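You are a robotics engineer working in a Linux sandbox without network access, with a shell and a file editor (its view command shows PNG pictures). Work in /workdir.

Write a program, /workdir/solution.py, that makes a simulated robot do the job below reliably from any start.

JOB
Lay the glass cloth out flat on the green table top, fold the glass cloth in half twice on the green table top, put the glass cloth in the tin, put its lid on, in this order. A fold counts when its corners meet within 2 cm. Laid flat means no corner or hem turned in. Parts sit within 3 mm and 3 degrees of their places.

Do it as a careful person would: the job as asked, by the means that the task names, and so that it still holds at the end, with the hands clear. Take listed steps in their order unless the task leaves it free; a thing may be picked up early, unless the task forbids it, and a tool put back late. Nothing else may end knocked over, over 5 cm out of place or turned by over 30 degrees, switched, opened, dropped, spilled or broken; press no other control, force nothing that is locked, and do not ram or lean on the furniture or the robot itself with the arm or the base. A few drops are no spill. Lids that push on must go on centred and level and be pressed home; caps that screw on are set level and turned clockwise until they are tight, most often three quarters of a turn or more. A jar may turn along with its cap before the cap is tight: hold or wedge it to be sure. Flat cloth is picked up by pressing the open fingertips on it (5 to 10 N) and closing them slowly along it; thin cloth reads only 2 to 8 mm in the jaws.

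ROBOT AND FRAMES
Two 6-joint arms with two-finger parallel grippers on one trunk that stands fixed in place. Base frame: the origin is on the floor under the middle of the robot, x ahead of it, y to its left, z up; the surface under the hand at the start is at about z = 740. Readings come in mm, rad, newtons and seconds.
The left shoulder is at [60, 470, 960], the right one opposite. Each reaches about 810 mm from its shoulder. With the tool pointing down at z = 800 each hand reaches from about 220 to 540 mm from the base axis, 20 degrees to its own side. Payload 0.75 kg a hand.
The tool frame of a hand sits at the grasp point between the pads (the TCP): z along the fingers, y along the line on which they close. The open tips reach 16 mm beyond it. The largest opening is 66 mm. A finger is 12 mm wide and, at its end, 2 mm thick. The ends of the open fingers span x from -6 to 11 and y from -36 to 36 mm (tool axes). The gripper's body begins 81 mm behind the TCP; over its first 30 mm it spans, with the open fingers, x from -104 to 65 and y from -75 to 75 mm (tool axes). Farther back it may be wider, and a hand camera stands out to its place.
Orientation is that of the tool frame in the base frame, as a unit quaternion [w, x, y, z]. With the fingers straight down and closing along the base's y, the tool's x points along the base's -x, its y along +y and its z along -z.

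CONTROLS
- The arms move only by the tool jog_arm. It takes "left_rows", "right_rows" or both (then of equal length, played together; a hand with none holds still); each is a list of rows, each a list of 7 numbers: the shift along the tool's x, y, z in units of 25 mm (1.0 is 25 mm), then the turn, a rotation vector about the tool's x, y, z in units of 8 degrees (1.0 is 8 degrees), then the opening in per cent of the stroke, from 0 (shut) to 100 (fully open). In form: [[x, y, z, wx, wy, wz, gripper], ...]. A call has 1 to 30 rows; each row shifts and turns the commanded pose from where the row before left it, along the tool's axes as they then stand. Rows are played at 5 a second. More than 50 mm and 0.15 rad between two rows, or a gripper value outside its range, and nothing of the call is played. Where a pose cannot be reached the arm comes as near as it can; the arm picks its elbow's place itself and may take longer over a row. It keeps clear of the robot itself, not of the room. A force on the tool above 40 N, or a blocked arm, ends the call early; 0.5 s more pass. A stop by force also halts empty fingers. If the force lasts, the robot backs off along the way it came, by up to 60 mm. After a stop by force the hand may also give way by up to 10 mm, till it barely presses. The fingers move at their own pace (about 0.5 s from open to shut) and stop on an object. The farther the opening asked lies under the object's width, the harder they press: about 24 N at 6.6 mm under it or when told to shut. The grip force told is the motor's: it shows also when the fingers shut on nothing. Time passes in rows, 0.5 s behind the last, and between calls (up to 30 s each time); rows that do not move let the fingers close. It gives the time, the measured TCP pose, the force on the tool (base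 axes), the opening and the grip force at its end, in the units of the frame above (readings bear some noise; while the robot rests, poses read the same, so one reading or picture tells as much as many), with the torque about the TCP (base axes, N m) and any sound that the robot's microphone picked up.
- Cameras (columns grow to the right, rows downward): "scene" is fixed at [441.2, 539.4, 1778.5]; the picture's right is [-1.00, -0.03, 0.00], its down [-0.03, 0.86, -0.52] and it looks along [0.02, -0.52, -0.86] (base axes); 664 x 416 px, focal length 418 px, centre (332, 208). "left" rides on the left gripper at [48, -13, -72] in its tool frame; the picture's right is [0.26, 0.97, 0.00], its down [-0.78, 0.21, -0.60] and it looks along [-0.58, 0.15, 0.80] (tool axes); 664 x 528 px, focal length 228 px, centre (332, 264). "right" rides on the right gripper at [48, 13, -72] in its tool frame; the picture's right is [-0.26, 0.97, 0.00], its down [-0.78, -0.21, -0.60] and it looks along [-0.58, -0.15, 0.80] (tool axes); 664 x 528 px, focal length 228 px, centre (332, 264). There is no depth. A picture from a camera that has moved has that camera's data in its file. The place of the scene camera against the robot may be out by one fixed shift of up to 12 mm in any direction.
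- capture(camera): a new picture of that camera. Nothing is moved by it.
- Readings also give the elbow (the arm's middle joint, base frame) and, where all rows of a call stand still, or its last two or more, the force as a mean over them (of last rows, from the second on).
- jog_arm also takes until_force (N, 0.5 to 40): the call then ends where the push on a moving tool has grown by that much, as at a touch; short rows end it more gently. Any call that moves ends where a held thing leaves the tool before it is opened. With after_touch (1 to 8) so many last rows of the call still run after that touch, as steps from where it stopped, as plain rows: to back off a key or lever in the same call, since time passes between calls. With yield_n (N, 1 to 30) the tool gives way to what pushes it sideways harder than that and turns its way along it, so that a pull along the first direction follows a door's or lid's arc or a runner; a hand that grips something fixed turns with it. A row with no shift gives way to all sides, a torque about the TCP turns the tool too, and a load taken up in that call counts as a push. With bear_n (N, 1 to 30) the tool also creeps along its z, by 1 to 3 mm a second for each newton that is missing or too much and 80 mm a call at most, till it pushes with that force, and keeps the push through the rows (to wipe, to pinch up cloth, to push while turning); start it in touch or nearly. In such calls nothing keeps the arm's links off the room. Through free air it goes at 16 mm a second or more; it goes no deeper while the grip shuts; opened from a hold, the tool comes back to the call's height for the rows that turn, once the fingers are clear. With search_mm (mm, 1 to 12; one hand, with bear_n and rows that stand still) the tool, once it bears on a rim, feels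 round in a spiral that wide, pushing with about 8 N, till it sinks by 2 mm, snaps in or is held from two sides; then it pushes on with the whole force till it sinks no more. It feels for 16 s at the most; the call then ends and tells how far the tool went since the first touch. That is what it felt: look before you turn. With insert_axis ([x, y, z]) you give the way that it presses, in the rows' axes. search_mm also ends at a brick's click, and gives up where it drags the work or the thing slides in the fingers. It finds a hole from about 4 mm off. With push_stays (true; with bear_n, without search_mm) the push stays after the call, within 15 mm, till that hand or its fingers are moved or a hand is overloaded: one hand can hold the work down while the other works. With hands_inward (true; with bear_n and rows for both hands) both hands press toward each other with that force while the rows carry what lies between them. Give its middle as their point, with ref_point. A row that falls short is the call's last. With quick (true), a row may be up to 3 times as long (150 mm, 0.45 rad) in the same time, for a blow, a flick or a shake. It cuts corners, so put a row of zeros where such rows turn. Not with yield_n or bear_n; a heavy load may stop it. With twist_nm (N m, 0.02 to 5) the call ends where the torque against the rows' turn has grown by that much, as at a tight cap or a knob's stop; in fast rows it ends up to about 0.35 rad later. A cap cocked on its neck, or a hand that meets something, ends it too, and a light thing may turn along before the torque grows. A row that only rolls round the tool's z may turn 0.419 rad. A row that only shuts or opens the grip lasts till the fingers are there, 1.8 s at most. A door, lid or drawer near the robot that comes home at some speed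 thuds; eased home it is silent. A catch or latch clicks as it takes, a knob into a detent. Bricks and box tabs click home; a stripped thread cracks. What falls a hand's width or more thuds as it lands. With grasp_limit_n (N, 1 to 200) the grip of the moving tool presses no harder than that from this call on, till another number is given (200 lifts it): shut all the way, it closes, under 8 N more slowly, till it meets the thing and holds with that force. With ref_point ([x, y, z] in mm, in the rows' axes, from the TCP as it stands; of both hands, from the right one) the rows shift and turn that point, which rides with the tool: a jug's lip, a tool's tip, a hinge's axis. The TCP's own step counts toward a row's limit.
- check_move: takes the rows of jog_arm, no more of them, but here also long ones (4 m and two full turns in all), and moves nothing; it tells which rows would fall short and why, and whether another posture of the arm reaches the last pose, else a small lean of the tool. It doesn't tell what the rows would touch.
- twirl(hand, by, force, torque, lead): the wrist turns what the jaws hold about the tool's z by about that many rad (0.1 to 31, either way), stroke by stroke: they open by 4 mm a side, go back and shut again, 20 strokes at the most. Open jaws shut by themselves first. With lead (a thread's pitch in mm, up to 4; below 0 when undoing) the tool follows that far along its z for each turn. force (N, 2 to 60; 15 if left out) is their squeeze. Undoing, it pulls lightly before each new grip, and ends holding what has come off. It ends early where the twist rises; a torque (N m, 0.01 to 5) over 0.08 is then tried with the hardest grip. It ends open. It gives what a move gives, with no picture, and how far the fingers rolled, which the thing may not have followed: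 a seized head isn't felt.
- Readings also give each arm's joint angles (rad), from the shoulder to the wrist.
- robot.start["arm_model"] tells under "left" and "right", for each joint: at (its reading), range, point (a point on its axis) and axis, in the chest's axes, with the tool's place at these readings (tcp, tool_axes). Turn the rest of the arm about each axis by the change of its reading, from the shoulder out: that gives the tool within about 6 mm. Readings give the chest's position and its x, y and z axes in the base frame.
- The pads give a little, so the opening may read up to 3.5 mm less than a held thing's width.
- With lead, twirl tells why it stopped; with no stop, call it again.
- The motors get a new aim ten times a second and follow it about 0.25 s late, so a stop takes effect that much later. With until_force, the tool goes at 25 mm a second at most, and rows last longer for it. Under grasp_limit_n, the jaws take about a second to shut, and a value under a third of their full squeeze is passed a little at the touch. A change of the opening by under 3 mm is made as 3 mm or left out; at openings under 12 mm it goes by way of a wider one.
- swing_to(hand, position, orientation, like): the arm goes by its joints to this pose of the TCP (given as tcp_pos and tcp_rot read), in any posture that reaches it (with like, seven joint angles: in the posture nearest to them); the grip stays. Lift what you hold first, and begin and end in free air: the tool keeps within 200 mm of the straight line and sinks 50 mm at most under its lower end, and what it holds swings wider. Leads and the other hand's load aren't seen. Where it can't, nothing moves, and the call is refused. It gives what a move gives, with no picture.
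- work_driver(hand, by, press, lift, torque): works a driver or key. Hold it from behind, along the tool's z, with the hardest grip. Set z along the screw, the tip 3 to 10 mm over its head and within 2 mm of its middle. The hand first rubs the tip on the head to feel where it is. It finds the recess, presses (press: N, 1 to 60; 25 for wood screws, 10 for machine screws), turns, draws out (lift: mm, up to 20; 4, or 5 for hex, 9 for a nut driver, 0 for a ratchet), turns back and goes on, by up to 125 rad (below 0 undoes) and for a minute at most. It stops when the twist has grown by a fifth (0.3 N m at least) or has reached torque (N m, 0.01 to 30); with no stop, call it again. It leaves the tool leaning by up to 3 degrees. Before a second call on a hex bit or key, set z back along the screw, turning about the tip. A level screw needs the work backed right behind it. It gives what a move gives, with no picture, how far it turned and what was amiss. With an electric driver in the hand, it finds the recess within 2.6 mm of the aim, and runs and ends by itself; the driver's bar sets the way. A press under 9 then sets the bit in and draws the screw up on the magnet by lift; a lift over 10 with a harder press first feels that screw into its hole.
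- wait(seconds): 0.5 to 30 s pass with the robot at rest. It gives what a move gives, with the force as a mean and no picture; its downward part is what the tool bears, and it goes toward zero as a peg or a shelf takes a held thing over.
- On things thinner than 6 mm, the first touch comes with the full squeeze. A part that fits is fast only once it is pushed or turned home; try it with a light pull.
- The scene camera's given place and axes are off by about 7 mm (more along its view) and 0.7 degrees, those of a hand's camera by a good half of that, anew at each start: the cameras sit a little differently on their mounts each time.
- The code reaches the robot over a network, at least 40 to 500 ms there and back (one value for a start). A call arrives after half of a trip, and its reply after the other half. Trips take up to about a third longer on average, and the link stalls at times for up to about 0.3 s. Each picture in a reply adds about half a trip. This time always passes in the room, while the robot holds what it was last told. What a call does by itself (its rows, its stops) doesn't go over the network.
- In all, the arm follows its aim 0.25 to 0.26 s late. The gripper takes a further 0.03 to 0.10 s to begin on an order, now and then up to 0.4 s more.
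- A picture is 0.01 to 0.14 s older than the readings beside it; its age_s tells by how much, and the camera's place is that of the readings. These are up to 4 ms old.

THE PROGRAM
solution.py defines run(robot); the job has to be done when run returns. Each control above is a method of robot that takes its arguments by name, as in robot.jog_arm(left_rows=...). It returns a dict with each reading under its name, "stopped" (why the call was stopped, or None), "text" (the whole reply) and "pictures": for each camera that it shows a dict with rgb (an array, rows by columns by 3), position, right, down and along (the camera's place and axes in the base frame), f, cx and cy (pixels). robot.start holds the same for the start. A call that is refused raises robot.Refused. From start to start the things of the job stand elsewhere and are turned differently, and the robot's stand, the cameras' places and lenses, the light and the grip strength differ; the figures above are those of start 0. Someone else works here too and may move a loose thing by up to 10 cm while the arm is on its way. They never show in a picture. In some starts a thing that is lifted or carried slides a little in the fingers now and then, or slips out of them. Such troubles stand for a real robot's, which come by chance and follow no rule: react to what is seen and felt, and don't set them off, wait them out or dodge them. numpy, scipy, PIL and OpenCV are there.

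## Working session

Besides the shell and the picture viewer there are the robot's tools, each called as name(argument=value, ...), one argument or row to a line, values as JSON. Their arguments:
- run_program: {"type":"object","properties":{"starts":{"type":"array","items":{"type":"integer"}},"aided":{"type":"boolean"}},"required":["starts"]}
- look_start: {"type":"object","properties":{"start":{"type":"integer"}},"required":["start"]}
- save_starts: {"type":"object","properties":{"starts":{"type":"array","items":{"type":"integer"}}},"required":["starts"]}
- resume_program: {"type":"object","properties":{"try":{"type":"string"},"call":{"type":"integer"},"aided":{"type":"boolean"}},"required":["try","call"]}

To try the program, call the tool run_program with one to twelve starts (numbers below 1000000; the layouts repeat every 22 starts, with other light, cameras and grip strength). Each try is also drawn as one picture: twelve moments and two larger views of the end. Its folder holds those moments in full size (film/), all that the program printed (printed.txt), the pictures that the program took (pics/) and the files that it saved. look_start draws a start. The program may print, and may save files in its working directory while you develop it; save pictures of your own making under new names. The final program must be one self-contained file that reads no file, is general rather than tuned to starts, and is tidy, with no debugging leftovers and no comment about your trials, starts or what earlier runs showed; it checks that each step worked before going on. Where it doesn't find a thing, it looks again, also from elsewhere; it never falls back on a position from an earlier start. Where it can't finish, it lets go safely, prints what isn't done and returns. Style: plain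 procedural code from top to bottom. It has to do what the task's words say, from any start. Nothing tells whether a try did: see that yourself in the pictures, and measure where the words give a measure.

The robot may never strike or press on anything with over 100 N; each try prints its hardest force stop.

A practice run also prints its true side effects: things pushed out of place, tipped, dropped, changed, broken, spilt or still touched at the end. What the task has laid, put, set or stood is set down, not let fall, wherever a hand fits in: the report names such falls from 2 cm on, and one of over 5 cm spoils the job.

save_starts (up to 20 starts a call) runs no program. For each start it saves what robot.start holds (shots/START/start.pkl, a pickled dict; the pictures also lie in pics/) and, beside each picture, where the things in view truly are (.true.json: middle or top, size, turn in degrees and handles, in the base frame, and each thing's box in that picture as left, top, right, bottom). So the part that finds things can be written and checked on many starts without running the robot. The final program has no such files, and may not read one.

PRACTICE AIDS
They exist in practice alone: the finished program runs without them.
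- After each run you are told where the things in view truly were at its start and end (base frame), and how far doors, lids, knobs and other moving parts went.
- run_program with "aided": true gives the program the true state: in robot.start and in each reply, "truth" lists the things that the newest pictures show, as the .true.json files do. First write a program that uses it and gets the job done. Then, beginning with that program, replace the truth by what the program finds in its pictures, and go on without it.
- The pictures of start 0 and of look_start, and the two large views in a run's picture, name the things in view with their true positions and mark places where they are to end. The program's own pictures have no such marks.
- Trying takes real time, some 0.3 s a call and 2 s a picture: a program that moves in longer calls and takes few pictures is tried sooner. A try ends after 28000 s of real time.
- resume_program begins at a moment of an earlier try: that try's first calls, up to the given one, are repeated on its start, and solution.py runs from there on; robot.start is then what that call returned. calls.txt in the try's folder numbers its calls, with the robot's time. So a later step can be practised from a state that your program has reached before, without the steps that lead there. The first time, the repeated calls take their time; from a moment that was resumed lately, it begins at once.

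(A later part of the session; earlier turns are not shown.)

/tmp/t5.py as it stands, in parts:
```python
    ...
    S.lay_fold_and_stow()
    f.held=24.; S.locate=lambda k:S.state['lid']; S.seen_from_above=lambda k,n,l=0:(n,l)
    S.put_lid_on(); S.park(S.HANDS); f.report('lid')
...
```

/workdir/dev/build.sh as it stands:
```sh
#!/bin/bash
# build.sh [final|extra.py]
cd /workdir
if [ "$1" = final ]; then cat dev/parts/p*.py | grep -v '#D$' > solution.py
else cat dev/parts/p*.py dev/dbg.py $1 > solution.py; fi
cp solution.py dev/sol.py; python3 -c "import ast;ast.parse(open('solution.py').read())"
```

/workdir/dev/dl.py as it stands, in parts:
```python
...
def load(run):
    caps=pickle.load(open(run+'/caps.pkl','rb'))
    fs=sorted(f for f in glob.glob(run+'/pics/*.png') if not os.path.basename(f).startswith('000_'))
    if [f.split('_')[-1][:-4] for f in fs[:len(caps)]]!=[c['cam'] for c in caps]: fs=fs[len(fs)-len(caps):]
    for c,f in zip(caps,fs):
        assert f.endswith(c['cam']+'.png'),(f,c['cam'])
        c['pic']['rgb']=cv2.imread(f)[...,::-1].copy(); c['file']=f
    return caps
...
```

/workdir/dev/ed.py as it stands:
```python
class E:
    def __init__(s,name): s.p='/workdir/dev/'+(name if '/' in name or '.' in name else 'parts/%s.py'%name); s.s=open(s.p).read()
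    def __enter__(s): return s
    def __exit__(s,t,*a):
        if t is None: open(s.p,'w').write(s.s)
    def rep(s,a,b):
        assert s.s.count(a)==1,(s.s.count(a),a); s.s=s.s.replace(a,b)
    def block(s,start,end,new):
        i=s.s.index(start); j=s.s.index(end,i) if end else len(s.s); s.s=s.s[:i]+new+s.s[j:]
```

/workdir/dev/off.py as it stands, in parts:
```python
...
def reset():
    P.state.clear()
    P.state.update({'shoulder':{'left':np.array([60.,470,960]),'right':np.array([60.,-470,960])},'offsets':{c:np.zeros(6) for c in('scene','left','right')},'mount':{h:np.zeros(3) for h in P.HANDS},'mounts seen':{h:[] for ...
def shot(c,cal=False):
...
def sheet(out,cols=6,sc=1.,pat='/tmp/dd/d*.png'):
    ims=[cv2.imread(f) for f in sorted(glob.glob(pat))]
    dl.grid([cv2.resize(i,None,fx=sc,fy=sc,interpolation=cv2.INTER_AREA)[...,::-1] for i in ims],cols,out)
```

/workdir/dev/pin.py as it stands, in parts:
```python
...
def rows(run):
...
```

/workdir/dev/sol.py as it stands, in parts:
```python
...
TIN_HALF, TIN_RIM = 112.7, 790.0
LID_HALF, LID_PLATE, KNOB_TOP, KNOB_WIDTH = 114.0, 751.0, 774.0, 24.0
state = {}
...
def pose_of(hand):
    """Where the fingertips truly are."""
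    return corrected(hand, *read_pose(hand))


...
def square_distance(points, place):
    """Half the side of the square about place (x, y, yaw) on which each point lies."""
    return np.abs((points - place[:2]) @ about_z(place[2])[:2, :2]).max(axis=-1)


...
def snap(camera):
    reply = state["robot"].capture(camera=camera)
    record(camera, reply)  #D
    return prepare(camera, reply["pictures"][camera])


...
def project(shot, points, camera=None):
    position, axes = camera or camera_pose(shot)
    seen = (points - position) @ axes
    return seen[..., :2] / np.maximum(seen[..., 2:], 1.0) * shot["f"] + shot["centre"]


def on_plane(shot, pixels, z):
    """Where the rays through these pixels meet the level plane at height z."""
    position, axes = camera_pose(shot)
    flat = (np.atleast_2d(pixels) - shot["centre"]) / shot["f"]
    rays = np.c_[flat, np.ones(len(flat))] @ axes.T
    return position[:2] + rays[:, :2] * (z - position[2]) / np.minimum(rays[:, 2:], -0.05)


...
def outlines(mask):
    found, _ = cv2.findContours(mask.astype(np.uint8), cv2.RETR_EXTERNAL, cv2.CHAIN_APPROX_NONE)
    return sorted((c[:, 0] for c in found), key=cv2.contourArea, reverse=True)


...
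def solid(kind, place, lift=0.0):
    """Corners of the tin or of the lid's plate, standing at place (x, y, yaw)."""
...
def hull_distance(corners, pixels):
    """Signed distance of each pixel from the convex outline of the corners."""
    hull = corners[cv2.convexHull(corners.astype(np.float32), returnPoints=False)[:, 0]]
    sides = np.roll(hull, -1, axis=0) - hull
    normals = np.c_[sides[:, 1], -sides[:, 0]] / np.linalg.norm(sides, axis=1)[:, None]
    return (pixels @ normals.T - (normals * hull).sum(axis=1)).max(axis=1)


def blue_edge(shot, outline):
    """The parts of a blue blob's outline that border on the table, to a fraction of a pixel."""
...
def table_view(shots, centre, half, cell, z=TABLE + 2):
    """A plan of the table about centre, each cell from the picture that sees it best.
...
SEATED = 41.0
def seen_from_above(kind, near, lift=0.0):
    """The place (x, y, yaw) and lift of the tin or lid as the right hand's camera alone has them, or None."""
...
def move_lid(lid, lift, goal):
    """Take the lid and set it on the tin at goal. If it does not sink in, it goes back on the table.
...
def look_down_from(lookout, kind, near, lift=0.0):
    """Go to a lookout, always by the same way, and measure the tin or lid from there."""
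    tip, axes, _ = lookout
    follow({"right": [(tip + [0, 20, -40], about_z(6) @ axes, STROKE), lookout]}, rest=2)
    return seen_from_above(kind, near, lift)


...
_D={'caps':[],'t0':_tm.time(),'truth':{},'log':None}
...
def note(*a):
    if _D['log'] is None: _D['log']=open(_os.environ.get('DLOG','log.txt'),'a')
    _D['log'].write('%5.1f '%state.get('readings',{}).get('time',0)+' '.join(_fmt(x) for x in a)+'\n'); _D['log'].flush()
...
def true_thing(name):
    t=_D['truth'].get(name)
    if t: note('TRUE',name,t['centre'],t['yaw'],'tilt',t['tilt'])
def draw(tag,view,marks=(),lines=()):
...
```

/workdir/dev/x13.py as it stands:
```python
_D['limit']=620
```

```bash
cd /workdir; cat > /tmp/t6.py <<'E'
import sys; sys.path.insert(0,'/workdir/dev')
from off import *
for run in ('027','028'):
    caps=dl.load('/workdir/runs/%s_start9'%run); reset()
    for c in caps:
        t=c['read']['time']
        if c['cam']!='right' or t<368: continue
        s=shot(c,True); P.snap=lambda h:s
        z=P.pose_of('right')[0][2]
        if z<1000: continue
        tin=np.array([405.5,-482.8,0.4])
        r=P.seen_from_above('tin',tin); r2=P.seen_from_above('lid',tin,41.)
        v=P.table_view([s],tin,230,1.0,790.); P.draw('t',v)
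        print(run,t,int(z),r,r2,P._D['truth']['tin']['centre'],P._D['truth'].get('tin lid',{}).get('centre'),v['outline'] is not None and (P.square_distance(v['outline'],tin).max(),v['area']/346**2))
sheet('a',5,.8)
E
python3 /tmp/t6.py
```

```text
027 371.7 1075 (array([ 405.5, -483. ,    0.5]), np.float64(0.3157686952322327)) (array([ 405.9, -483.2,    0.4]), np.float64(34.41655136694027)) [410.0, -480.0, 765.0] [445.0, 239.0, 757.0] (np.float64(229.02718702480107), 0.04426028660134544)
027 401.0 1041 (array([ 410.1, -485.9,    0.4]), np.float64(5.1068117990719984e-05)) None [410.0, -480.0, 765.0] [445.0, 239.0, 757.0] False
027 405.6 1035 (array([ 408.1, -483.6,    0.4]), np.float64(-0.09346264708134891)) (array([ 407.5, -484.5,    0.4]), np.float64(34.46531545098458)) [410.0, -480.0, 765.0] [445.0, 239.0, 757.0] (np.float64(231.21231478168113), 0.15860576893276804)
027 425.1 1073 (array([ 405.4, -483.1,    0.5]), np.float64(0.7708152079084328)) (array([ 405.8, -483.3,    0.5]), np.float64(34.89160923618252)) [410.0, -480.0, 765.0] [445.0, 239.0, 757.0] (np.float64(115.14046608232233), 0.24953198162972545)
028 380.4 1006 None None [410.0, -480.0, 765.0] [445.0, 239.0, 757.0] False
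028 388.6 1072 (array([ 405.5, -482.9,    0.5]), np.float64(0.22514003711897737)) (array([ 405.9, -483. ,    0.5]), np.float64(34.36418545446805)) [410.0, -480.0, 765.0] [445.0, 239.0, 757.0] (np.float64(229.03416828509904), 0.04363995078109961)
028 411.9 1051 None None [410.0, -480.0, 765.0] [445.0, 239.0, 757.0] False
028 417.2 1050 (array([ 407.6, -483.2,    0.5]), np.float64(0.05394902502800337)) (array([ 407.1, -483.9,    0.5]), np.float64(34.461118110493345)) [410.0, -480.0, 765.0] [445.0, 239.0, 757.0] (np.float64(231.0447374051233), 0.2371849605644618)
028 432.9 1073 (array([ 405.7, -483.2,    0.5]), np.float64(0.7363627426173007)) (array([ 406.1, -483.3,    0.5]), np.float64(34.88220306809851)) [410.0, -480.0, 765.0] [445.0, 239.0, 757.0] (np.float64(97.8980450185235), 0.22043479085873005)
028 507.9 1073 (array([ 407.7, -487.2,    1. ]), np.float64(7.90348959292759)) (array([ 407.5, -487.4,    1. ]), np.float64(40.598736995797324)) [411.0, -483.0, 765.0] [420.0, -484.0, 799.0] (np.float64(229.02733316986036), 0.042117069961042204)
```

View /workdir/view/a.png

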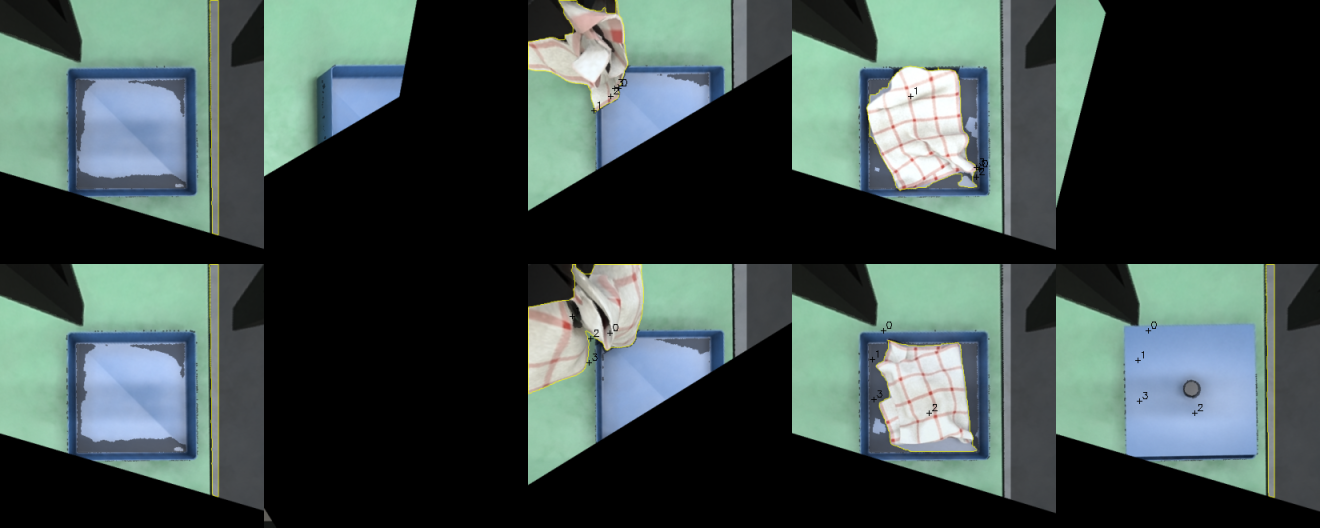

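```bash
cd /workdir; cat > /tmp/e3.py <<'E'
from ed import E
with E('p2') as e:
    e.rep('''def shows_knob(''','''def blue_blobs(shot):
    """The outlines of all blue things in the picture, and their edges against the table."""
    blobs = [c for c in outlines(shot["blue"]) if cv2.contourArea(c) > 150]
    return blobs, np.vstack([np.zeros((0, 2))] + [blue_edge(shot, c) for c in blobs])


def shows_knob(''')
    e.rep('''    blobs = [c for c in outlines(shot["blue"]) if cv2.contourArea(c) > 150]
    edges = np.vstack([np.zeros((0, 2))] + [blue_edge(shot, c) for c in blobs])
    best = None''','''    blobs, edges = blue_blobs(shot)
    best = None''')
with E('p7') as e:
    e.block('def seen_from_above','def lower_lid','''def seen_from_above(kind, near, lift=0.0, tin=None):
    """The place (x, y, yaw) and lift of the tin or lid as the right hand's camera alone has them, or None.

    A tin (place, lift) under the lid may show beside it.
    """
    shot = snap("right")
    edge = blue_blobs(shot)[1]
    edge = edge[square_distance(on_plane(shot, edge, lift + (TIN_RIM if kind == "tin" else LID_PLATE)), near) < 135]
    true_thing("tin"); true_thing("tin lid")  #D
    if len(edge) < 100:
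        return None
    off_tin = hull_distance(project(shot, solid("tin", *tin)), edge) if tin else np.inf

    def misfits(values):
        off = hull_distance(project(shot, solid(kind, values, values[3])), edge)
        return np.r_[np.minimum(off, off_tin), (values[3] - lift) / 2]

    fit = least_squares(misfits, np.r_[near, lift], loss="soft_l1", f_scale=0.5)
    note("above", kind, fit.x, np.percentile(np.abs(fit.fun), [50, 75, 90]), len(edge))  #D
    return fit.x[:3], fit.x[3]


''')
    e.rep('''def look_down_from(lookout, kind, near, lift=0.0):
    """Go to a lookout, always by the same way, and measure the tin or lid from there."""''','''def go_to_lookout(lookout):
    """Always by the same way, so that the arm comes to rest alike."""''')
    e.rep('''    return seen_from_above(kind, near, lift)
''','')
    e.rep('''            tin, rim = look_down_from(lookout, "tin", state["tin"]) or (state["tin"], 0.0)
        seen = move_lid(lid, lift, tin) and look_down_from(lookout, "lid", tin, SEATED)
''','''            go_to_lookout(lookout)
            tin, rim = seen_from_above("tin", state["tin"]) or (state["tin"], 0.0)
        seated = move_lid(lid, lift, tin)
        go_to_lookout(lookout)
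        seen = seated and seen_from_above("lid", tin, rim + SEATED, (tin, rim))
''')
E
PYTHONPATH=dev python3 /tmp/e3.py && dev/build.sh dev/x13.py
cat > /tmp/t6.py <<'E'
import sys; sys.path.insert(0,'/workdir/dev')
from off import *
caps=dl.load('/workdir/runs/028_start9'); reset()
for c in caps:
    t=c['read']['time']
    if c['cam']!='right' or t<425: continue
    s=shot(c,True); P.snap=lambda h:s
    z=P.pose_of('right')[0][2]; T=P._D['truth']
    if abs(t-432.9)<.2: tin=P.seen_from_above('tin',np.array([405.5,-482.8,0.4])); print(tin)
    if abs(t-473.7)<.2 or abs(t-467.8)<.2: print(P.seen_from_above('lid',np.array([335,-8.8,0.])),T['tin lid']['centre'])
    if t>507: 
        for d in (0,1): 
            tn=(tin[0]+d*np.array([1,-3,.6]),tin[1]); print(P.seen_from_above('lid',tn[0],tin[1]+41,tn)[0]-tn[0],T['tin lid']['centre'],T['tin']['centre'])
os.system('grep above /tmp/dlog.txt')
E
python3 /tmp/t6.py; sed -i 's/lambda k,n,l=0:(n,l)/lambda k,n,l=0,t=0:(n,l)/' /tmp/t5.py; python3 /tmp/t5.py | tail -4
```

```text
432.9 above tin [405.7 -483.2 0.46 0.73] [0.08 0.14 0.19] 595
467.8 above lid [335.1 -8.5 -0.12 0.69] [0.13 0.21 0.30] 652
473.7 above lid [333.6 -8.0 -0.26 0.64] [0.15 0.29 0.51] 601
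507.9 above lid [414.9 -487.2 1.05 40.6] [0.24 1.54 2.54] 603
507.9 above lid [414.9 -487.3 1.00 40.5] [0.07 0.26 0.96] 603
(array([ 405.7, -483.2,    0.5]), np.float64(0.7252586185197214))
(array([335.1,  -8.5,  -0.1]), np.float64(0.6886245065257761)) [338.0, -6.0, 757.0]
(array([333.6,  -8. ,  -0.3]), np.float64(0.636694385241917)) [336.0, -6.0, 757.0]
[ 9.2 -4.   0.6] [420.0, -484.0, 799.0] [411.0, -483.0, 765.0]
[ 8.2 -1.1 -0.1] [420.0, -484.0, 799.0] [411.0, -483.0, 765.0]
c 13     t 89 gap 109 bad 11 ('right', array([ 485.2, -104.8, 1008.9]), np.False_) (150 200 930) hd -70 tl -0 ro 0 | (342 -248 754) hd 15 tl -0 ro 0
end      t 89 gap 999 bad 0  (150 200 930) hd -70 tl -0 ro 0 | (342 -248 754) hd 15 tl -0 ro 0
lid      t 138 gap 68 bad 0  (150 200 930) hd -70 tl -0 ro 0 | (150 -200 930) hd 70 tl -0 ro 0
3.243912935256958
```

run_program(
  starts=[0,1,2,3,4,5,6,7,10,13,16,18],
  aided=true,
)

```text
start 0: the program ran to its end; ended at 630 s after 491 calls; force stops 0; side effects: none; picture: runs/029_start0/film.png
truly, at the start (base frame, mm): glass cloth middle [490.0, -174.0, 761.0], its own corners [[417.0, -138.0, 741.0], [398.0, -264.0, 741.0], [547.0, -149.0, 771.0], [539.0, -61.0, 741.0]], 24% lying open; green table top top [570.0, -135.0, 740.0], turned 90.0 degrees; tin top [410.0, -480.0, 744.0], turned -90.0 degrees; tin lid middle [502.0, 192.0, 757.0], turned 142.0 degrees; tin middle [410.0, -480.0, 765.0], turned -90.0 degrees
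truly, at the end (base frame, mm): glass cloth middle [364.0, -83.0, 748.0], its own corners [[262.0, 138.0, 748.0], [521.0, -77.0, 741.0], [252.0, -289.0, 752.0], [504.0, -84.0, 743.0]], 40% lying open; green table top top [570.0, -135.0, 740.0], turned 90.0 degrees; tin top [410.0, -480.0, 744.0], turned -90.0 degrees; tin lid middle [583.0, 244.0, 757.0], turned 179.0 degrees; tube sleeve middle [363.0, 429.0, 775.0], turned -90.0 degrees; tube sleeve middle [411.0, 429.0, 775.0], turned -90.0 degrees; tube sleeve middle [363.0, 475.0, 775.0], turned -90.0 degrees; tube sleeve middle [411.0, 475.0, 775.0], turned -90.0 degrees; blue sample tube middle [459.0, 429.0, 785.0], turned -90.0 degrees; tube sleeve middle [363.0, 521.0, 775.0], turned -90.0 degrees; tin middle [410.0, -480.0, 765.0], turned -90.0 degrees; centrifuge tube rack middle [435.0, 475.0, 755.0], turned -90.0 degrees; red sample tube middle [459.0, 475.0, 785.0], turned -90.0 degrees
Not done: laying the cloth flat, folding it twice, putting it in the tin, putting the lid on (debug time limit).

start 1: the program ran to its end; ended at 655 s after 439 calls; force stops 0; side effects: none; picture: runs/029_start1/film.png
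truly, at the start (base frame, mm): glass cloth middle [470.0, -3.0, 761.0], its own corners [[381.0, 41.0, 741.0], [388.0, -84.0, 741.0], [502.0, -14.0, 804.0], [493.0, 113.0, 742.0]], 22% lying open; green table top top [570.0, -35.0, 740.0], turned 90.0 degrees; tin top [410.0, -380.0, 744.0], turned -90.0 degrees; tin lid middle [396.0, 251.0, 757.0], turned 18.0 degrees; tin middle [410.0, -380.0, 765.0], turned -90.0 degrees
truly, at the end (base frame, mm): glass cloth middle [401.0, -54.0, 749.0], its own corners [[280.0, -15.0, 744.0], [371.0, -208.0, 747.0], [315.0, -101.0, 741.0], [431.0, -10.0, 749.0]], 28% lying open; green table top top [570.0, -35.0, 740.0], turned 90.0 degrees; tin top [410.0, -380.0, 744.0], turned -90.0 degrees; tin lid middle [592.0, 339.0, 757.0], turned 0.0 degrees; tin middle [410.0, -380.0, 765.0], turned -90.0 degrees; tube sleeve middle [363.0, 529.0, 775.0], turned -90.0 degrees; tube sleeve middle [411.0, 529.0, 775.0], turned -90.0 degrees
Not done: folding it twice, putting it in the tin, putting the lid on (debug time limit).

start 2: the program ran to its end; ended at 668 s after 407 calls; force stops 0; side effects: none; picture: runs/029_start2/film.png
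truly, at the start (base frame, mm): glass cloth middle [484.0, 13.0, 756.0], its own corners [[417.0, 82.0, 752.0], [364.0, -34.0, 741.0], [557.0, -22.0, 741.0], [584.0, 106.0, 742.0]], 30% lying open; green table top top [570.0, -35.0, 740.0], turned 90.0 degrees; tin top [410.0, -380.0, 744.0], turned -90.0 degrees; tin lid middle [443.0, 275.0, 757.0], turned 82.0 degrees; tin middle [410.0, -380.0, 765.0], turned -90.0 degrees
truly, at the end (base frame, mm): glass cloth middle [453.0, -33.0, 744.0], its own corners [[626.0, 143.0, 746.0], [580.0, -135.0, 744.0], [295.0, -211.0, 752.0], [277.0, 128.0, 741.0]], 90% lying open; green table top top [570.0, -35.0, 740.0], turned 90.0 degrees; tin top [410.0, -380.0, 744.0], turned -90.0 degrees; tin lid middle [590.0, 348.0, 757.0], turned 90.0 degrees; tin middle [410.0, -380.0, 765.0], turned -90.0 degrees; tube sleeve middle [363.0, 529.0, 775.0], turned -90.0 degrees
Not done: laying the cloth flat, folding it twice, putting it in the tin, putting the lid on (debug time limit).

start 3: the program ran to its end; ended at 640 s after 472 calls; force stops 1, the hardest at 40 N; side effects: none; picture: runs/029_start3/film.png
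truly, at the start (base frame, mm): glass cloth middle [469.0, -72.0, 761.0], its own corners [[389.0, -28.0, 741.0], [388.0, -174.0, 741.0], [515.0, -68.0, 741.0], [428.0, 49.0, 741.0]], 25% lying open; green table top top [570.0, -35.0, 740.0], turned 90.0 degrees; tin top [410.0, -380.0, 744.0], turned -90.0 degrees; tin lid middle [428.0, 221.0, 757.0], turned 176.0 degrees; tin middle [410.0, -380.0, 765.0], turned -90.0 degrees
truly, at the end (base frame, mm): glass cloth middle [409.0, 8.0, 743.0], its own corners [[249.0, 166.0, 741.0], [255.0, -158.0, 741.0], [588.0, -158.0, 741.0], [562.0, 196.0, 741.0]], 87% lying open; green table top top [570.0, -35.0, 740.0], turned 90.0 degrees; tin top [410.0, -380.0, 744.0], turned -90.0 degrees; tin lid middle [588.0, 338.0, 757.0], turned 180.0 degrees; tin middle [410.0, -380.0, 765.0], turned -90.0 degrees; tube sleeve middle [363.0, 529.0, 775.0], turned -90.0 degrees; tube sleeve middle [411.0, 529.0, 775.0], turned -90.0 degrees
Not done: laying the cloth flat, folding it twice, putting it in the tin, putting the lid on (debug time limit).

start 4: the program ran to its end; ended at 650 s after 343 calls; force stops 0; side effects: none; picture: runs/029_start4/film.png
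truly, at the start (base frame, mm): glass cloth middle [493.0, -51.0, 758.0], its own corners [[419.0, 7.0, 741.0], [373.0, -97.0, 741.0], [569.0, -58.0, 741.0], [543.0, 69.0, 741.0]], 28% lying open; green table top top [570.0, -35.0, 740.0], turned 90.0 degrees; tin top [410.0, -380.0, 744.0], turned -90.0 degrees; tin lid middle [438.0, 262.0, 757.0], turned -104.0 degrees; tin middle [410.0, -380.0, 765.0], turned -90.0 degrees
truly, at the end (base frame, mm): glass cloth middle [424.0, -2.0, 742.0], its own corners [[247.0, 163.0, 755.0], [593.0, 170.0, 741.0], [596.0, -184.0, 743.0], [262.0, -166.0, 749.0]], 93% lying open; green table top top [570.0, -35.0, 740.0], turned 90.0 degrees; tin top [410.0, -380.0, 744.0], turned -90.0 degrees; tin lid middle [590.0, 354.0, 757.0], turned -90.0 degrees; tin middle [410.0, -380.0, 765.0], turned -90.0 degrees; tube sleeve middle [363.0, 529.0, 775.0], turned -90.0 degrees; tube sleeve middle [411.0, 529.0, 775.0], turned -90.0 degrees
Not done: laying the cloth flat, folding it twice, putting it in the tin, putting the lid on (debug time limit).

start 5: the program ran to its end; ended at 635 s after 422 calls; force stops 2, the hardest at 40 N; side effects: none; picture: runs/029_start5/film.png
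truly, at the start (base frame, mm): glass cloth middle [574.0, 64.0, 758.0], its own corners [[491.0, 125.0, 741.0], [473.0, -9.0, 741.0], [636.0, 42.0, 741.0], [656.0, 188.0, 741.0]], 27% lying open; green table top top [570.0, 65.0, 740.0], turned 90.0 degrees; tin top [410.0, -280.0, 744.0], turned -90.0 degrees; tin lid middle [559.0, 361.0, 757.0], turned 133.0 degrees; tin middle [410.0, -280.0, 765.0], turned -90.0 degrees
truly, at the end (base frame, mm): glass cloth middle [415.0, 17.0, 744.0], its own corners [[251.0, 178.0, 744.0], [264.0, -140.0, 770.0], [544.0, -154.0, 741.0], [569.0, 168.0, 741.0]], 83% lying open; green table top top [570.0, 65.0, 740.0], turned 90.0 degrees; tin top [408.0, -289.0, 744.0], turned -92.0 degrees; tin lid middle [588.0, 443.0, 757.0], turned -180.0 degrees; tin middle [408.0, -289.0, 765.0], turned -92.0 degrees
Not done: laying the cloth flat, folding it twice, putting it in the tin, putting the lid on (debug time limit).

start 6: the program ran to its end; ended at 624 s after 437 calls; force stops 0; side effects: none; picture: runs/029_start6/film.png
truly, at the start (base frame, mm): glass cloth middle [465.0, -1.0, 764.0], its own corners [[409.0, 48.0, 749.0], [372.0, -93.0, 741.0], [538.0, -2.0, 747.0], [461.0, 72.0, 741.0]], 22% lying open; green table top top [570.0, -35.0, 740.0], turned 90.0 degrees; tin top [410.0, -380.0, 744.0], turned -90.0 degrees; tin lid middle [450.0, 277.0, 757.0], turned -157.0 degrees; tin middle [410.0, -380.0, 765.0], turned -90.0 degrees
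truly, at the end (base frame, mm): glass cloth middle [461.0, -2.0, 743.0], its own corners [[323.0, 183.0, 741.0], [324.0, -171.0, 741.0], [626.0, -182.0, 750.0], [642.0, 161.0, 742.0]], 91% lying open; green table top top [570.0, -35.0, 740.0], turned 90.0 degrees; tin top [410.0, -380.0, 744.0], turned -90.0 degrees; tin lid middle [589.0, 333.0, 757.0], turned 179.0 degrees; tin middle [410.0, -380.0, 765.0], turned -90.0 degrees; tube sleeve middle [363.0, 529.0, 775.0], turned -90.0 degrees
Not done: laying the cloth flat, folding it twice, putting it in the tin, putting the lid on (debug time limit).

start 7: the program ran to its end; ended at 633 s after 373 calls; force stops 0; side effects: none; picture: runs/029_start7/film.png
truly, at the start (base frame, mm): glass cloth middle [530.0, 42.0, 759.0], its own corners [[440.0, 112.0, 741.0], [407.0, -23.0, 741.0], [622.0, 29.0, 759.0], [642.0, 150.0, 741.0]], 26% lying open; green table top top [570.0, 65.0, 740.0], turned 90.0 degrees; tin top [410.0, -280.0, 744.0], turned -90.0 degrees; tin lid middle [597.0, 414.0, 757.0], turned -2.0 degrees; tin middle [410.0, -280.0, 765.0], turned -90.0 degrees
truly, at the end (base frame, mm): glass cloth middle [365.0, -19.0, 748.0], its own corners [[200.0, 1.0, 742.0], [435.0, 128.0, 745.0], [246.0, 2.0, 747.0], [280.0, -83.0, 752.0]], 38% lying open; green table top top [570.0, 65.0, 740.0], turned 90.0 degrees; tin top [410.0, -281.0, 744.0], turned -90.0 degrees; tin lid middle [597.0, 414.0, 757.0], turned -2.0 degrees; tin middle [410.0, -281.0, 765.0], turned -90.0 degrees
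Not done: laying the cloth flat, folding it twice, putting it in the tin, putting the lid on (debug time limit).

start 10: the program ran to its end; ended at 631 s after 443 calls; force stops 0; side effects: none; picture: runs/029_start10/film.png
truly, at the start (base frame, mm): glass cloth middle [487.0, -16.0, 762.0], its own corners [[416.0, 32.0, 744.0], [393.0, -82.0, 741.0], [547.0, -28.0, 741.0], [526.0, 94.0, 741.0]], 26% lying open; green table top top [570.0, -35.0, 740.0], turned 90.0 degrees; tin top [410.0, -380.0, 744.0], turned -90.0 degrees; tin lid middle [529.0, 247.0, 757.0], turned -1.0 degrees; tin middle [410.0, -380.0, 765.0], turned -90.0 degrees
truly, at the end (base frame, mm): glass cloth middle [412.0, -65.0, 756.0], its own corners [[433.0, -24.0, 753.0], [310.0, -34.0, 741.0], [461.0, -197.0, 754.0], [326.0, -96.0, 745.0]], 22% lying open; green table top top [570.0, -35.0, 740.0], turned 90.0 degrees; tin top [410.0, -380.0, 744.0], turned -90.0 degrees; tin lid middle [601.0, 348.0, 757.0], turned 1.0 degrees; tin middle [410.0, -380.0, 765.0], turned -90.0 degrees; tube sleeve middle [363.0, 529.0, 775.0], turned -90.0 degrees; tube sleeve middle [411.0, 529.0, 775.0], turned -90.0 degrees
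Not done: folding it twice, putting it in the tin, putting the lid on (debug time limit).

start 13: the program ran to its end; ended at 625 s after 470 calls; force stops 0; side effects: none; picture: runs/029_start13/film.png
truly, at the start (base frame, mm): glass cloth middle [418.0, -74.0, 767.0], its own corners [[351.0, -31.0, 741.0], [344.0, -169.0, 741.0], [473.0, -56.0, 813.0], [391.0, 36.0, 741.0]], 21% lying open; green table top top [570.0, -85.0, 740.0], turned 90.0 degrees; tin top [410.0, -430.0, 744.0], turned -90.0 degrees; tin lid middle [461.0, 222.0, 757.0], turned 17.0 degrees; tin middle [410.0, -430.0, 765.0], turned -90.0 degrees
truly, at the end (base frame, mm): glass cloth middle [393.0, -3.0, 744.0], its own corners [[303.0, -180.0, 778.0], [522.0, -123.0, 741.0], [554.0, 180.0, 741.0], [293.0, 125.0, 766.0]], 82% lying open; green table top top [570.0, -85.0, 740.0], turned 90.0 degrees; tin top [410.0, -430.0, 744.0], turned -90.0 degrees; tin lid middle [583.0, 289.0, 757.0], turned 0.0 degrees; tube sleeve middle [363.0, 479.0, 775.0], turned -90.0 degrees; tin middle [410.0, -430.0, 765.0], turned -90.0 degrees; tube sleeve middle [411.0, 479.0, 775.0], turned -90.0 degrees; tube sleeve middle [363.0, 525.0, 775.0], turned -90.0 degrees; blue sample tube middle [459.0, 479.0, 785.0], turned -90.0 degrees; tube sleeve middle [411.0, 525.0, 775.0], turned -90.0 degrees
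Not done: laying the cloth flat, folding it twice, putting it in the tin, putting the lid on (debug time limit).

start 16: the program ran to its end; ended at 627 s after 337 calls; force stops 0; side effects: none; picture: runs/029_start16/film.png
truly, at the start (base frame, mm): glass cloth middle [533.0, 161.0, 759.0], its own corners [[448.0, 174.0, 742.0], [485.0, 44.0, 741.0], [581.0, 172.0, 741.0], [506.0, 286.0, 741.0]], 25% lying open; green table top top [570.0, 165.0, 740.0], turned 90.0 degrees; tin top [410.0, -180.0, 744.0], turned -90.0 degrees; tin lid middle [415.0, 484.0, 757.0], turned 57.0 degrees; tin middle [410.0, -180.0, 765.0], turned -90.0 degrees
truly, at the end (base frame, mm): glass cloth middle [411.0, 124.0, 743.0], its own corners [[251.0, 311.0, 753.0], [280.0, -8.0, 743.0], [565.0, -72.0, 741.0], [582.0, 267.0, 757.0]], 91% lying open; green table top top [570.0, 165.0, 740.0], turned 90.0 degrees; tin top [410.0, -180.0, 744.0], turned -90.0 degrees; tin lid middle [586.0, 544.0, 757.0], turned 91.0 degrees; tin middle [410.0, -180.0, 765.0], turned -90.0 degrees
Not done: laying the cloth flat, folding it twice, putting it in the tin, putting the lid on (debug time limit).

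start 18: the program ran to its end; ended at 648 s after 433 calls; force stops 0; side effects: none; picture: runs/029_start18/film.png
truly, at the start (base frame, mm): glass cloth middle [486.0, -184.0, 763.0], its own corners [[440.0, -131.0, 741.0], [388.0, -242.0, 741.0], [537.0, -203.0, 795.0], [559.0, -79.0, 741.0]], 20% lying open; green table top top [570.0, -135.0, 740.0], turned 90.0 degrees; tin top [410.0, -480.0, 744.0], turned -90.0 degrees; tin lid middle [549.0, 180.0, 757.0], turned 21.0 degrees; tin middle [410.0, -480.0, 765.0], turned -90.0 degrees; tube sleeve middle [363.0, 429.0, 775.0], turned -90.0 degrees; tube sleeve middle [411.0, 429.0, 775.0], turned -90.0 degrees
truly, at the end (base frame, mm): glass cloth middle [445.0, -104.0, 743.0], its own corners [[617.0, 52.0, 741.0], [269.0, 55.0, 741.0], [269.0, -212.0, 752.0], [582.0, -163.0, 742.0]], 79% lying open; green table top top [570.0, -135.0, 740.0], turned 90.0 degrees; tin top [410.0, -480.0, 744.0], turned -90.0 degrees; tin lid middle [586.0, 237.0, 757.0], turned 0.0 degrees; tube sleeve middle [363.0, 429.0, 775.0], turned -90.0 degrees; tube sleeve middle [411.0, 429.0, 775.0], turned -90.0 degrees; tube sleeve middle [363.0, 475.0, 775.0], turned -90.0 degrees; tube sleeve middle [411.0, 475.0, 775.0], turned -90.0 degrees; blue sample tube middle [459.0, 429.0, 785.0], turned -90.0 degrees; tube sleeve middle [363.0, 521.0, 775.0], turned -90.0 degrees; tin middle [410.0, -480.0, 765.0], turned -90.0 degrees; centrifuge tube rack middle [435.0, 475.0, 755.0], turned -90.0 degrees; red sample tube middle [459.0, 475.0, 785.0], turned -90.0 degrees; tube sleeve middle [411.0, 521.0, 775.0], turned -90.0 degrees
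Not done: laying the cloth flat, folding it twice, putting it in the tin, putting the lid on (debug time limit).
```

```bash
cd /workdir; for s in 0 1 2 3 4 5 6 7 10 13 16 18; do d=runs/029_start$s; echo "$s: $(grep -E 'ROUND|SLIP|LOST|EMPTY|UNFIN|pull|HELD|folded' $d/log.txt | awk '{ if ($2=="ROUND") printf "\n   R%s/%s ", $6,$3; else if ($2=="LOST") printf ""; else printf "%s ", $2}' | tr -d '\n')"; done
cat > dev/rounds.py <<'E'
import sys,glob,cv2,numpy as np
run,out,sc,n=sys.argv[1],sys.argv[2],float(sys.argv[3]),int(sys.argv[4]); rows=[]
for s in sys.argv[5:]:
    s,*k=s.split(':'); k=int(k[0]) if k else 0
    ims=[]
    fs=sorted(glob.glob('/workdir/runs/%s_start%s/d*.png'%(run,s)))
    pick=[]
    for i,f in enumerate(fs):
        if f.endswith('_round.png'): pick.append(fs[i+1] if i+1<len(fs) and fs[i+1].endswith('survey.png') else f)
    for j,f in list(enumerate(pick))[k:k+n]:
        im=cv2.resize(cv2.imread(f)[35:295,35:295],None,fx=sc,fy=sc,interpolation=cv2.INTER_AREA); cv2.putText(im,'%s:%d'%(s,j),(2,12),0,.42,(0,255,255),1); ims.append(im)
    ims+= [ims[0]*0]*(n-len(ims)); rows.append(np.hstack(ims))
cv2.imwrite('/workdir/view/%s.png'%out,np.vstack(rows))
E
python3 dev/rounds.py 029 a 0.72 10 0 1 2 3 4 5;  python3 dev/rounds.py 029 b 0.72 10 6 7 10 13 16 18
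```

```text
0:    R0.24/0 pull    R0.31/0    R0.97/0    R0.99/0    R1.02/0 HELD    R0.44/1 folded?    R0.49/0    R1.00/0    R1.01/0    R1.03/0 HELD    R0.52/1 folded? HELD    R0.25/2 folded? folded? pull    R0.25/0 pull    R0.26/0    R0.41/0 UNFINISHED 
1:    R0.23/0 pull    R0.32/0    R0.86/0    R0.94/0    R1.02/0 HELD    R0.50/1 folded? HELD    R0.38/2 folded? folded?    R0.43/0    R0.86/0    R1.00/0 HELD    R0.49/1 folded? EMPTY HELD    R0.30/2 UNFINISHED 
2:    R0.30/0 pull    R0.46/0    R0.82/0    R1.04/0 EMPTY HELD    R0.53/1 folded? HELD    R0.21/2 folded? folded?    R0.20/0    R0.26/0    R0.27/0    R0.72/0 EMPTY EMPTY    R0.74/0    R0.95/0 UNFINISHED 
3:    R0.24/0 pull    R0.32/0    R0.78/0    R0.99/0    R1.02/0 HELD    R0.48/1 folded? HELD    R0.27/2 folded? folded? pull    R0.27/0 pull    R0.27/0    R0.27/0    R0.41/0    R0.44/0    R0.47/0    R0.92/0    R0.92/0 UNFINISHED 
4:    R0.29/0 pull    R0.46/0    R0.83/0    R0.97/0    R0.96/0    R1.00/0    R0.97/0    R0.98/0    R0.92/0    R0.96/0 EMPTY EMPTY    R0.98/0    R0.99/0 UNFINISHED 
5:    R0.26/0 pull    R0.39/0    R0.78/0 EMPTY EMPTY    R0.84/0 EMPTY    R0.88/0    R0.93/0    R0.96/0    R1.02/0    R1.00/0    R0.93/0    R0.92/0    R0.73/0    R0.89/0    R0.89/0 UNFINISHED 
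6:    R0.21/0 pull    R0.38/0    R0.92/0 EMPTY    R1.02/0 HELD    R0.47/1 folded? pull    R0.41/0 pull    R0.46/0    R0.32/0 pull    R0.37/0 pull    R0.40/0    R0.45/0    R0.99/0    R0.94/0    R0.94/0    R0.96/0 UNFINISHED 
7:    R0.26/0 pull    R0.47/0    R0.89/0 EMPTY    R1.00/0    R0.97/0    R1.00/0    R1.00/0    R1.01/0 HELD    R0.51/1 folded? HELD    R0.26/2 folded? folded?    R0.35/0 pull    R0.39/0 UNFINISHED 
10:    R0.25/0 pull    R0.49/0    R0.76/0    R0.97/0    R0.97/0    R0.97/0    R1.00/0    R0.99/0    R0.99/0    R1.00/0    R0.94/0    R1.02/0 HELD    R0.49/1 folded? HELD    R0.23/2 UNFINISHED 
13:    R0.23/0 pull    R0.27/0    R0.92/0    R0.97/0 EMPTY    R1.01/0    R1.02/0 HELD    R0.53/1 folded? HELD    R0.29/2 folded? folded? pull    R0.29/0 pull    R0.29/0    R0.34/0    R0.35/0 pull    R0.35/0    R0.88/0 UNFINISHED 
16:    R0.25/0 pull    R0.33/0    R0.92/0    R0.62/0    R0.58/0    R0.92/0    R0.91/0    R0.93/0    R0.70/0    R0.99/0    R0.81/0    R0.96/0 UNFINISHED 
18:    R0.20/0 pull    R0.22/0 pull    R0.22/0    R0.68/0    R0.73/0    R0.61/0    R0.69/0    R0.84/0    R0.80/0    R0.81/0    R0.82/0 SLIPPED    R0.79/0    R0.78/0    R0.80/0    R0.80/0    R0.84/0 UNFINISHED 
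```

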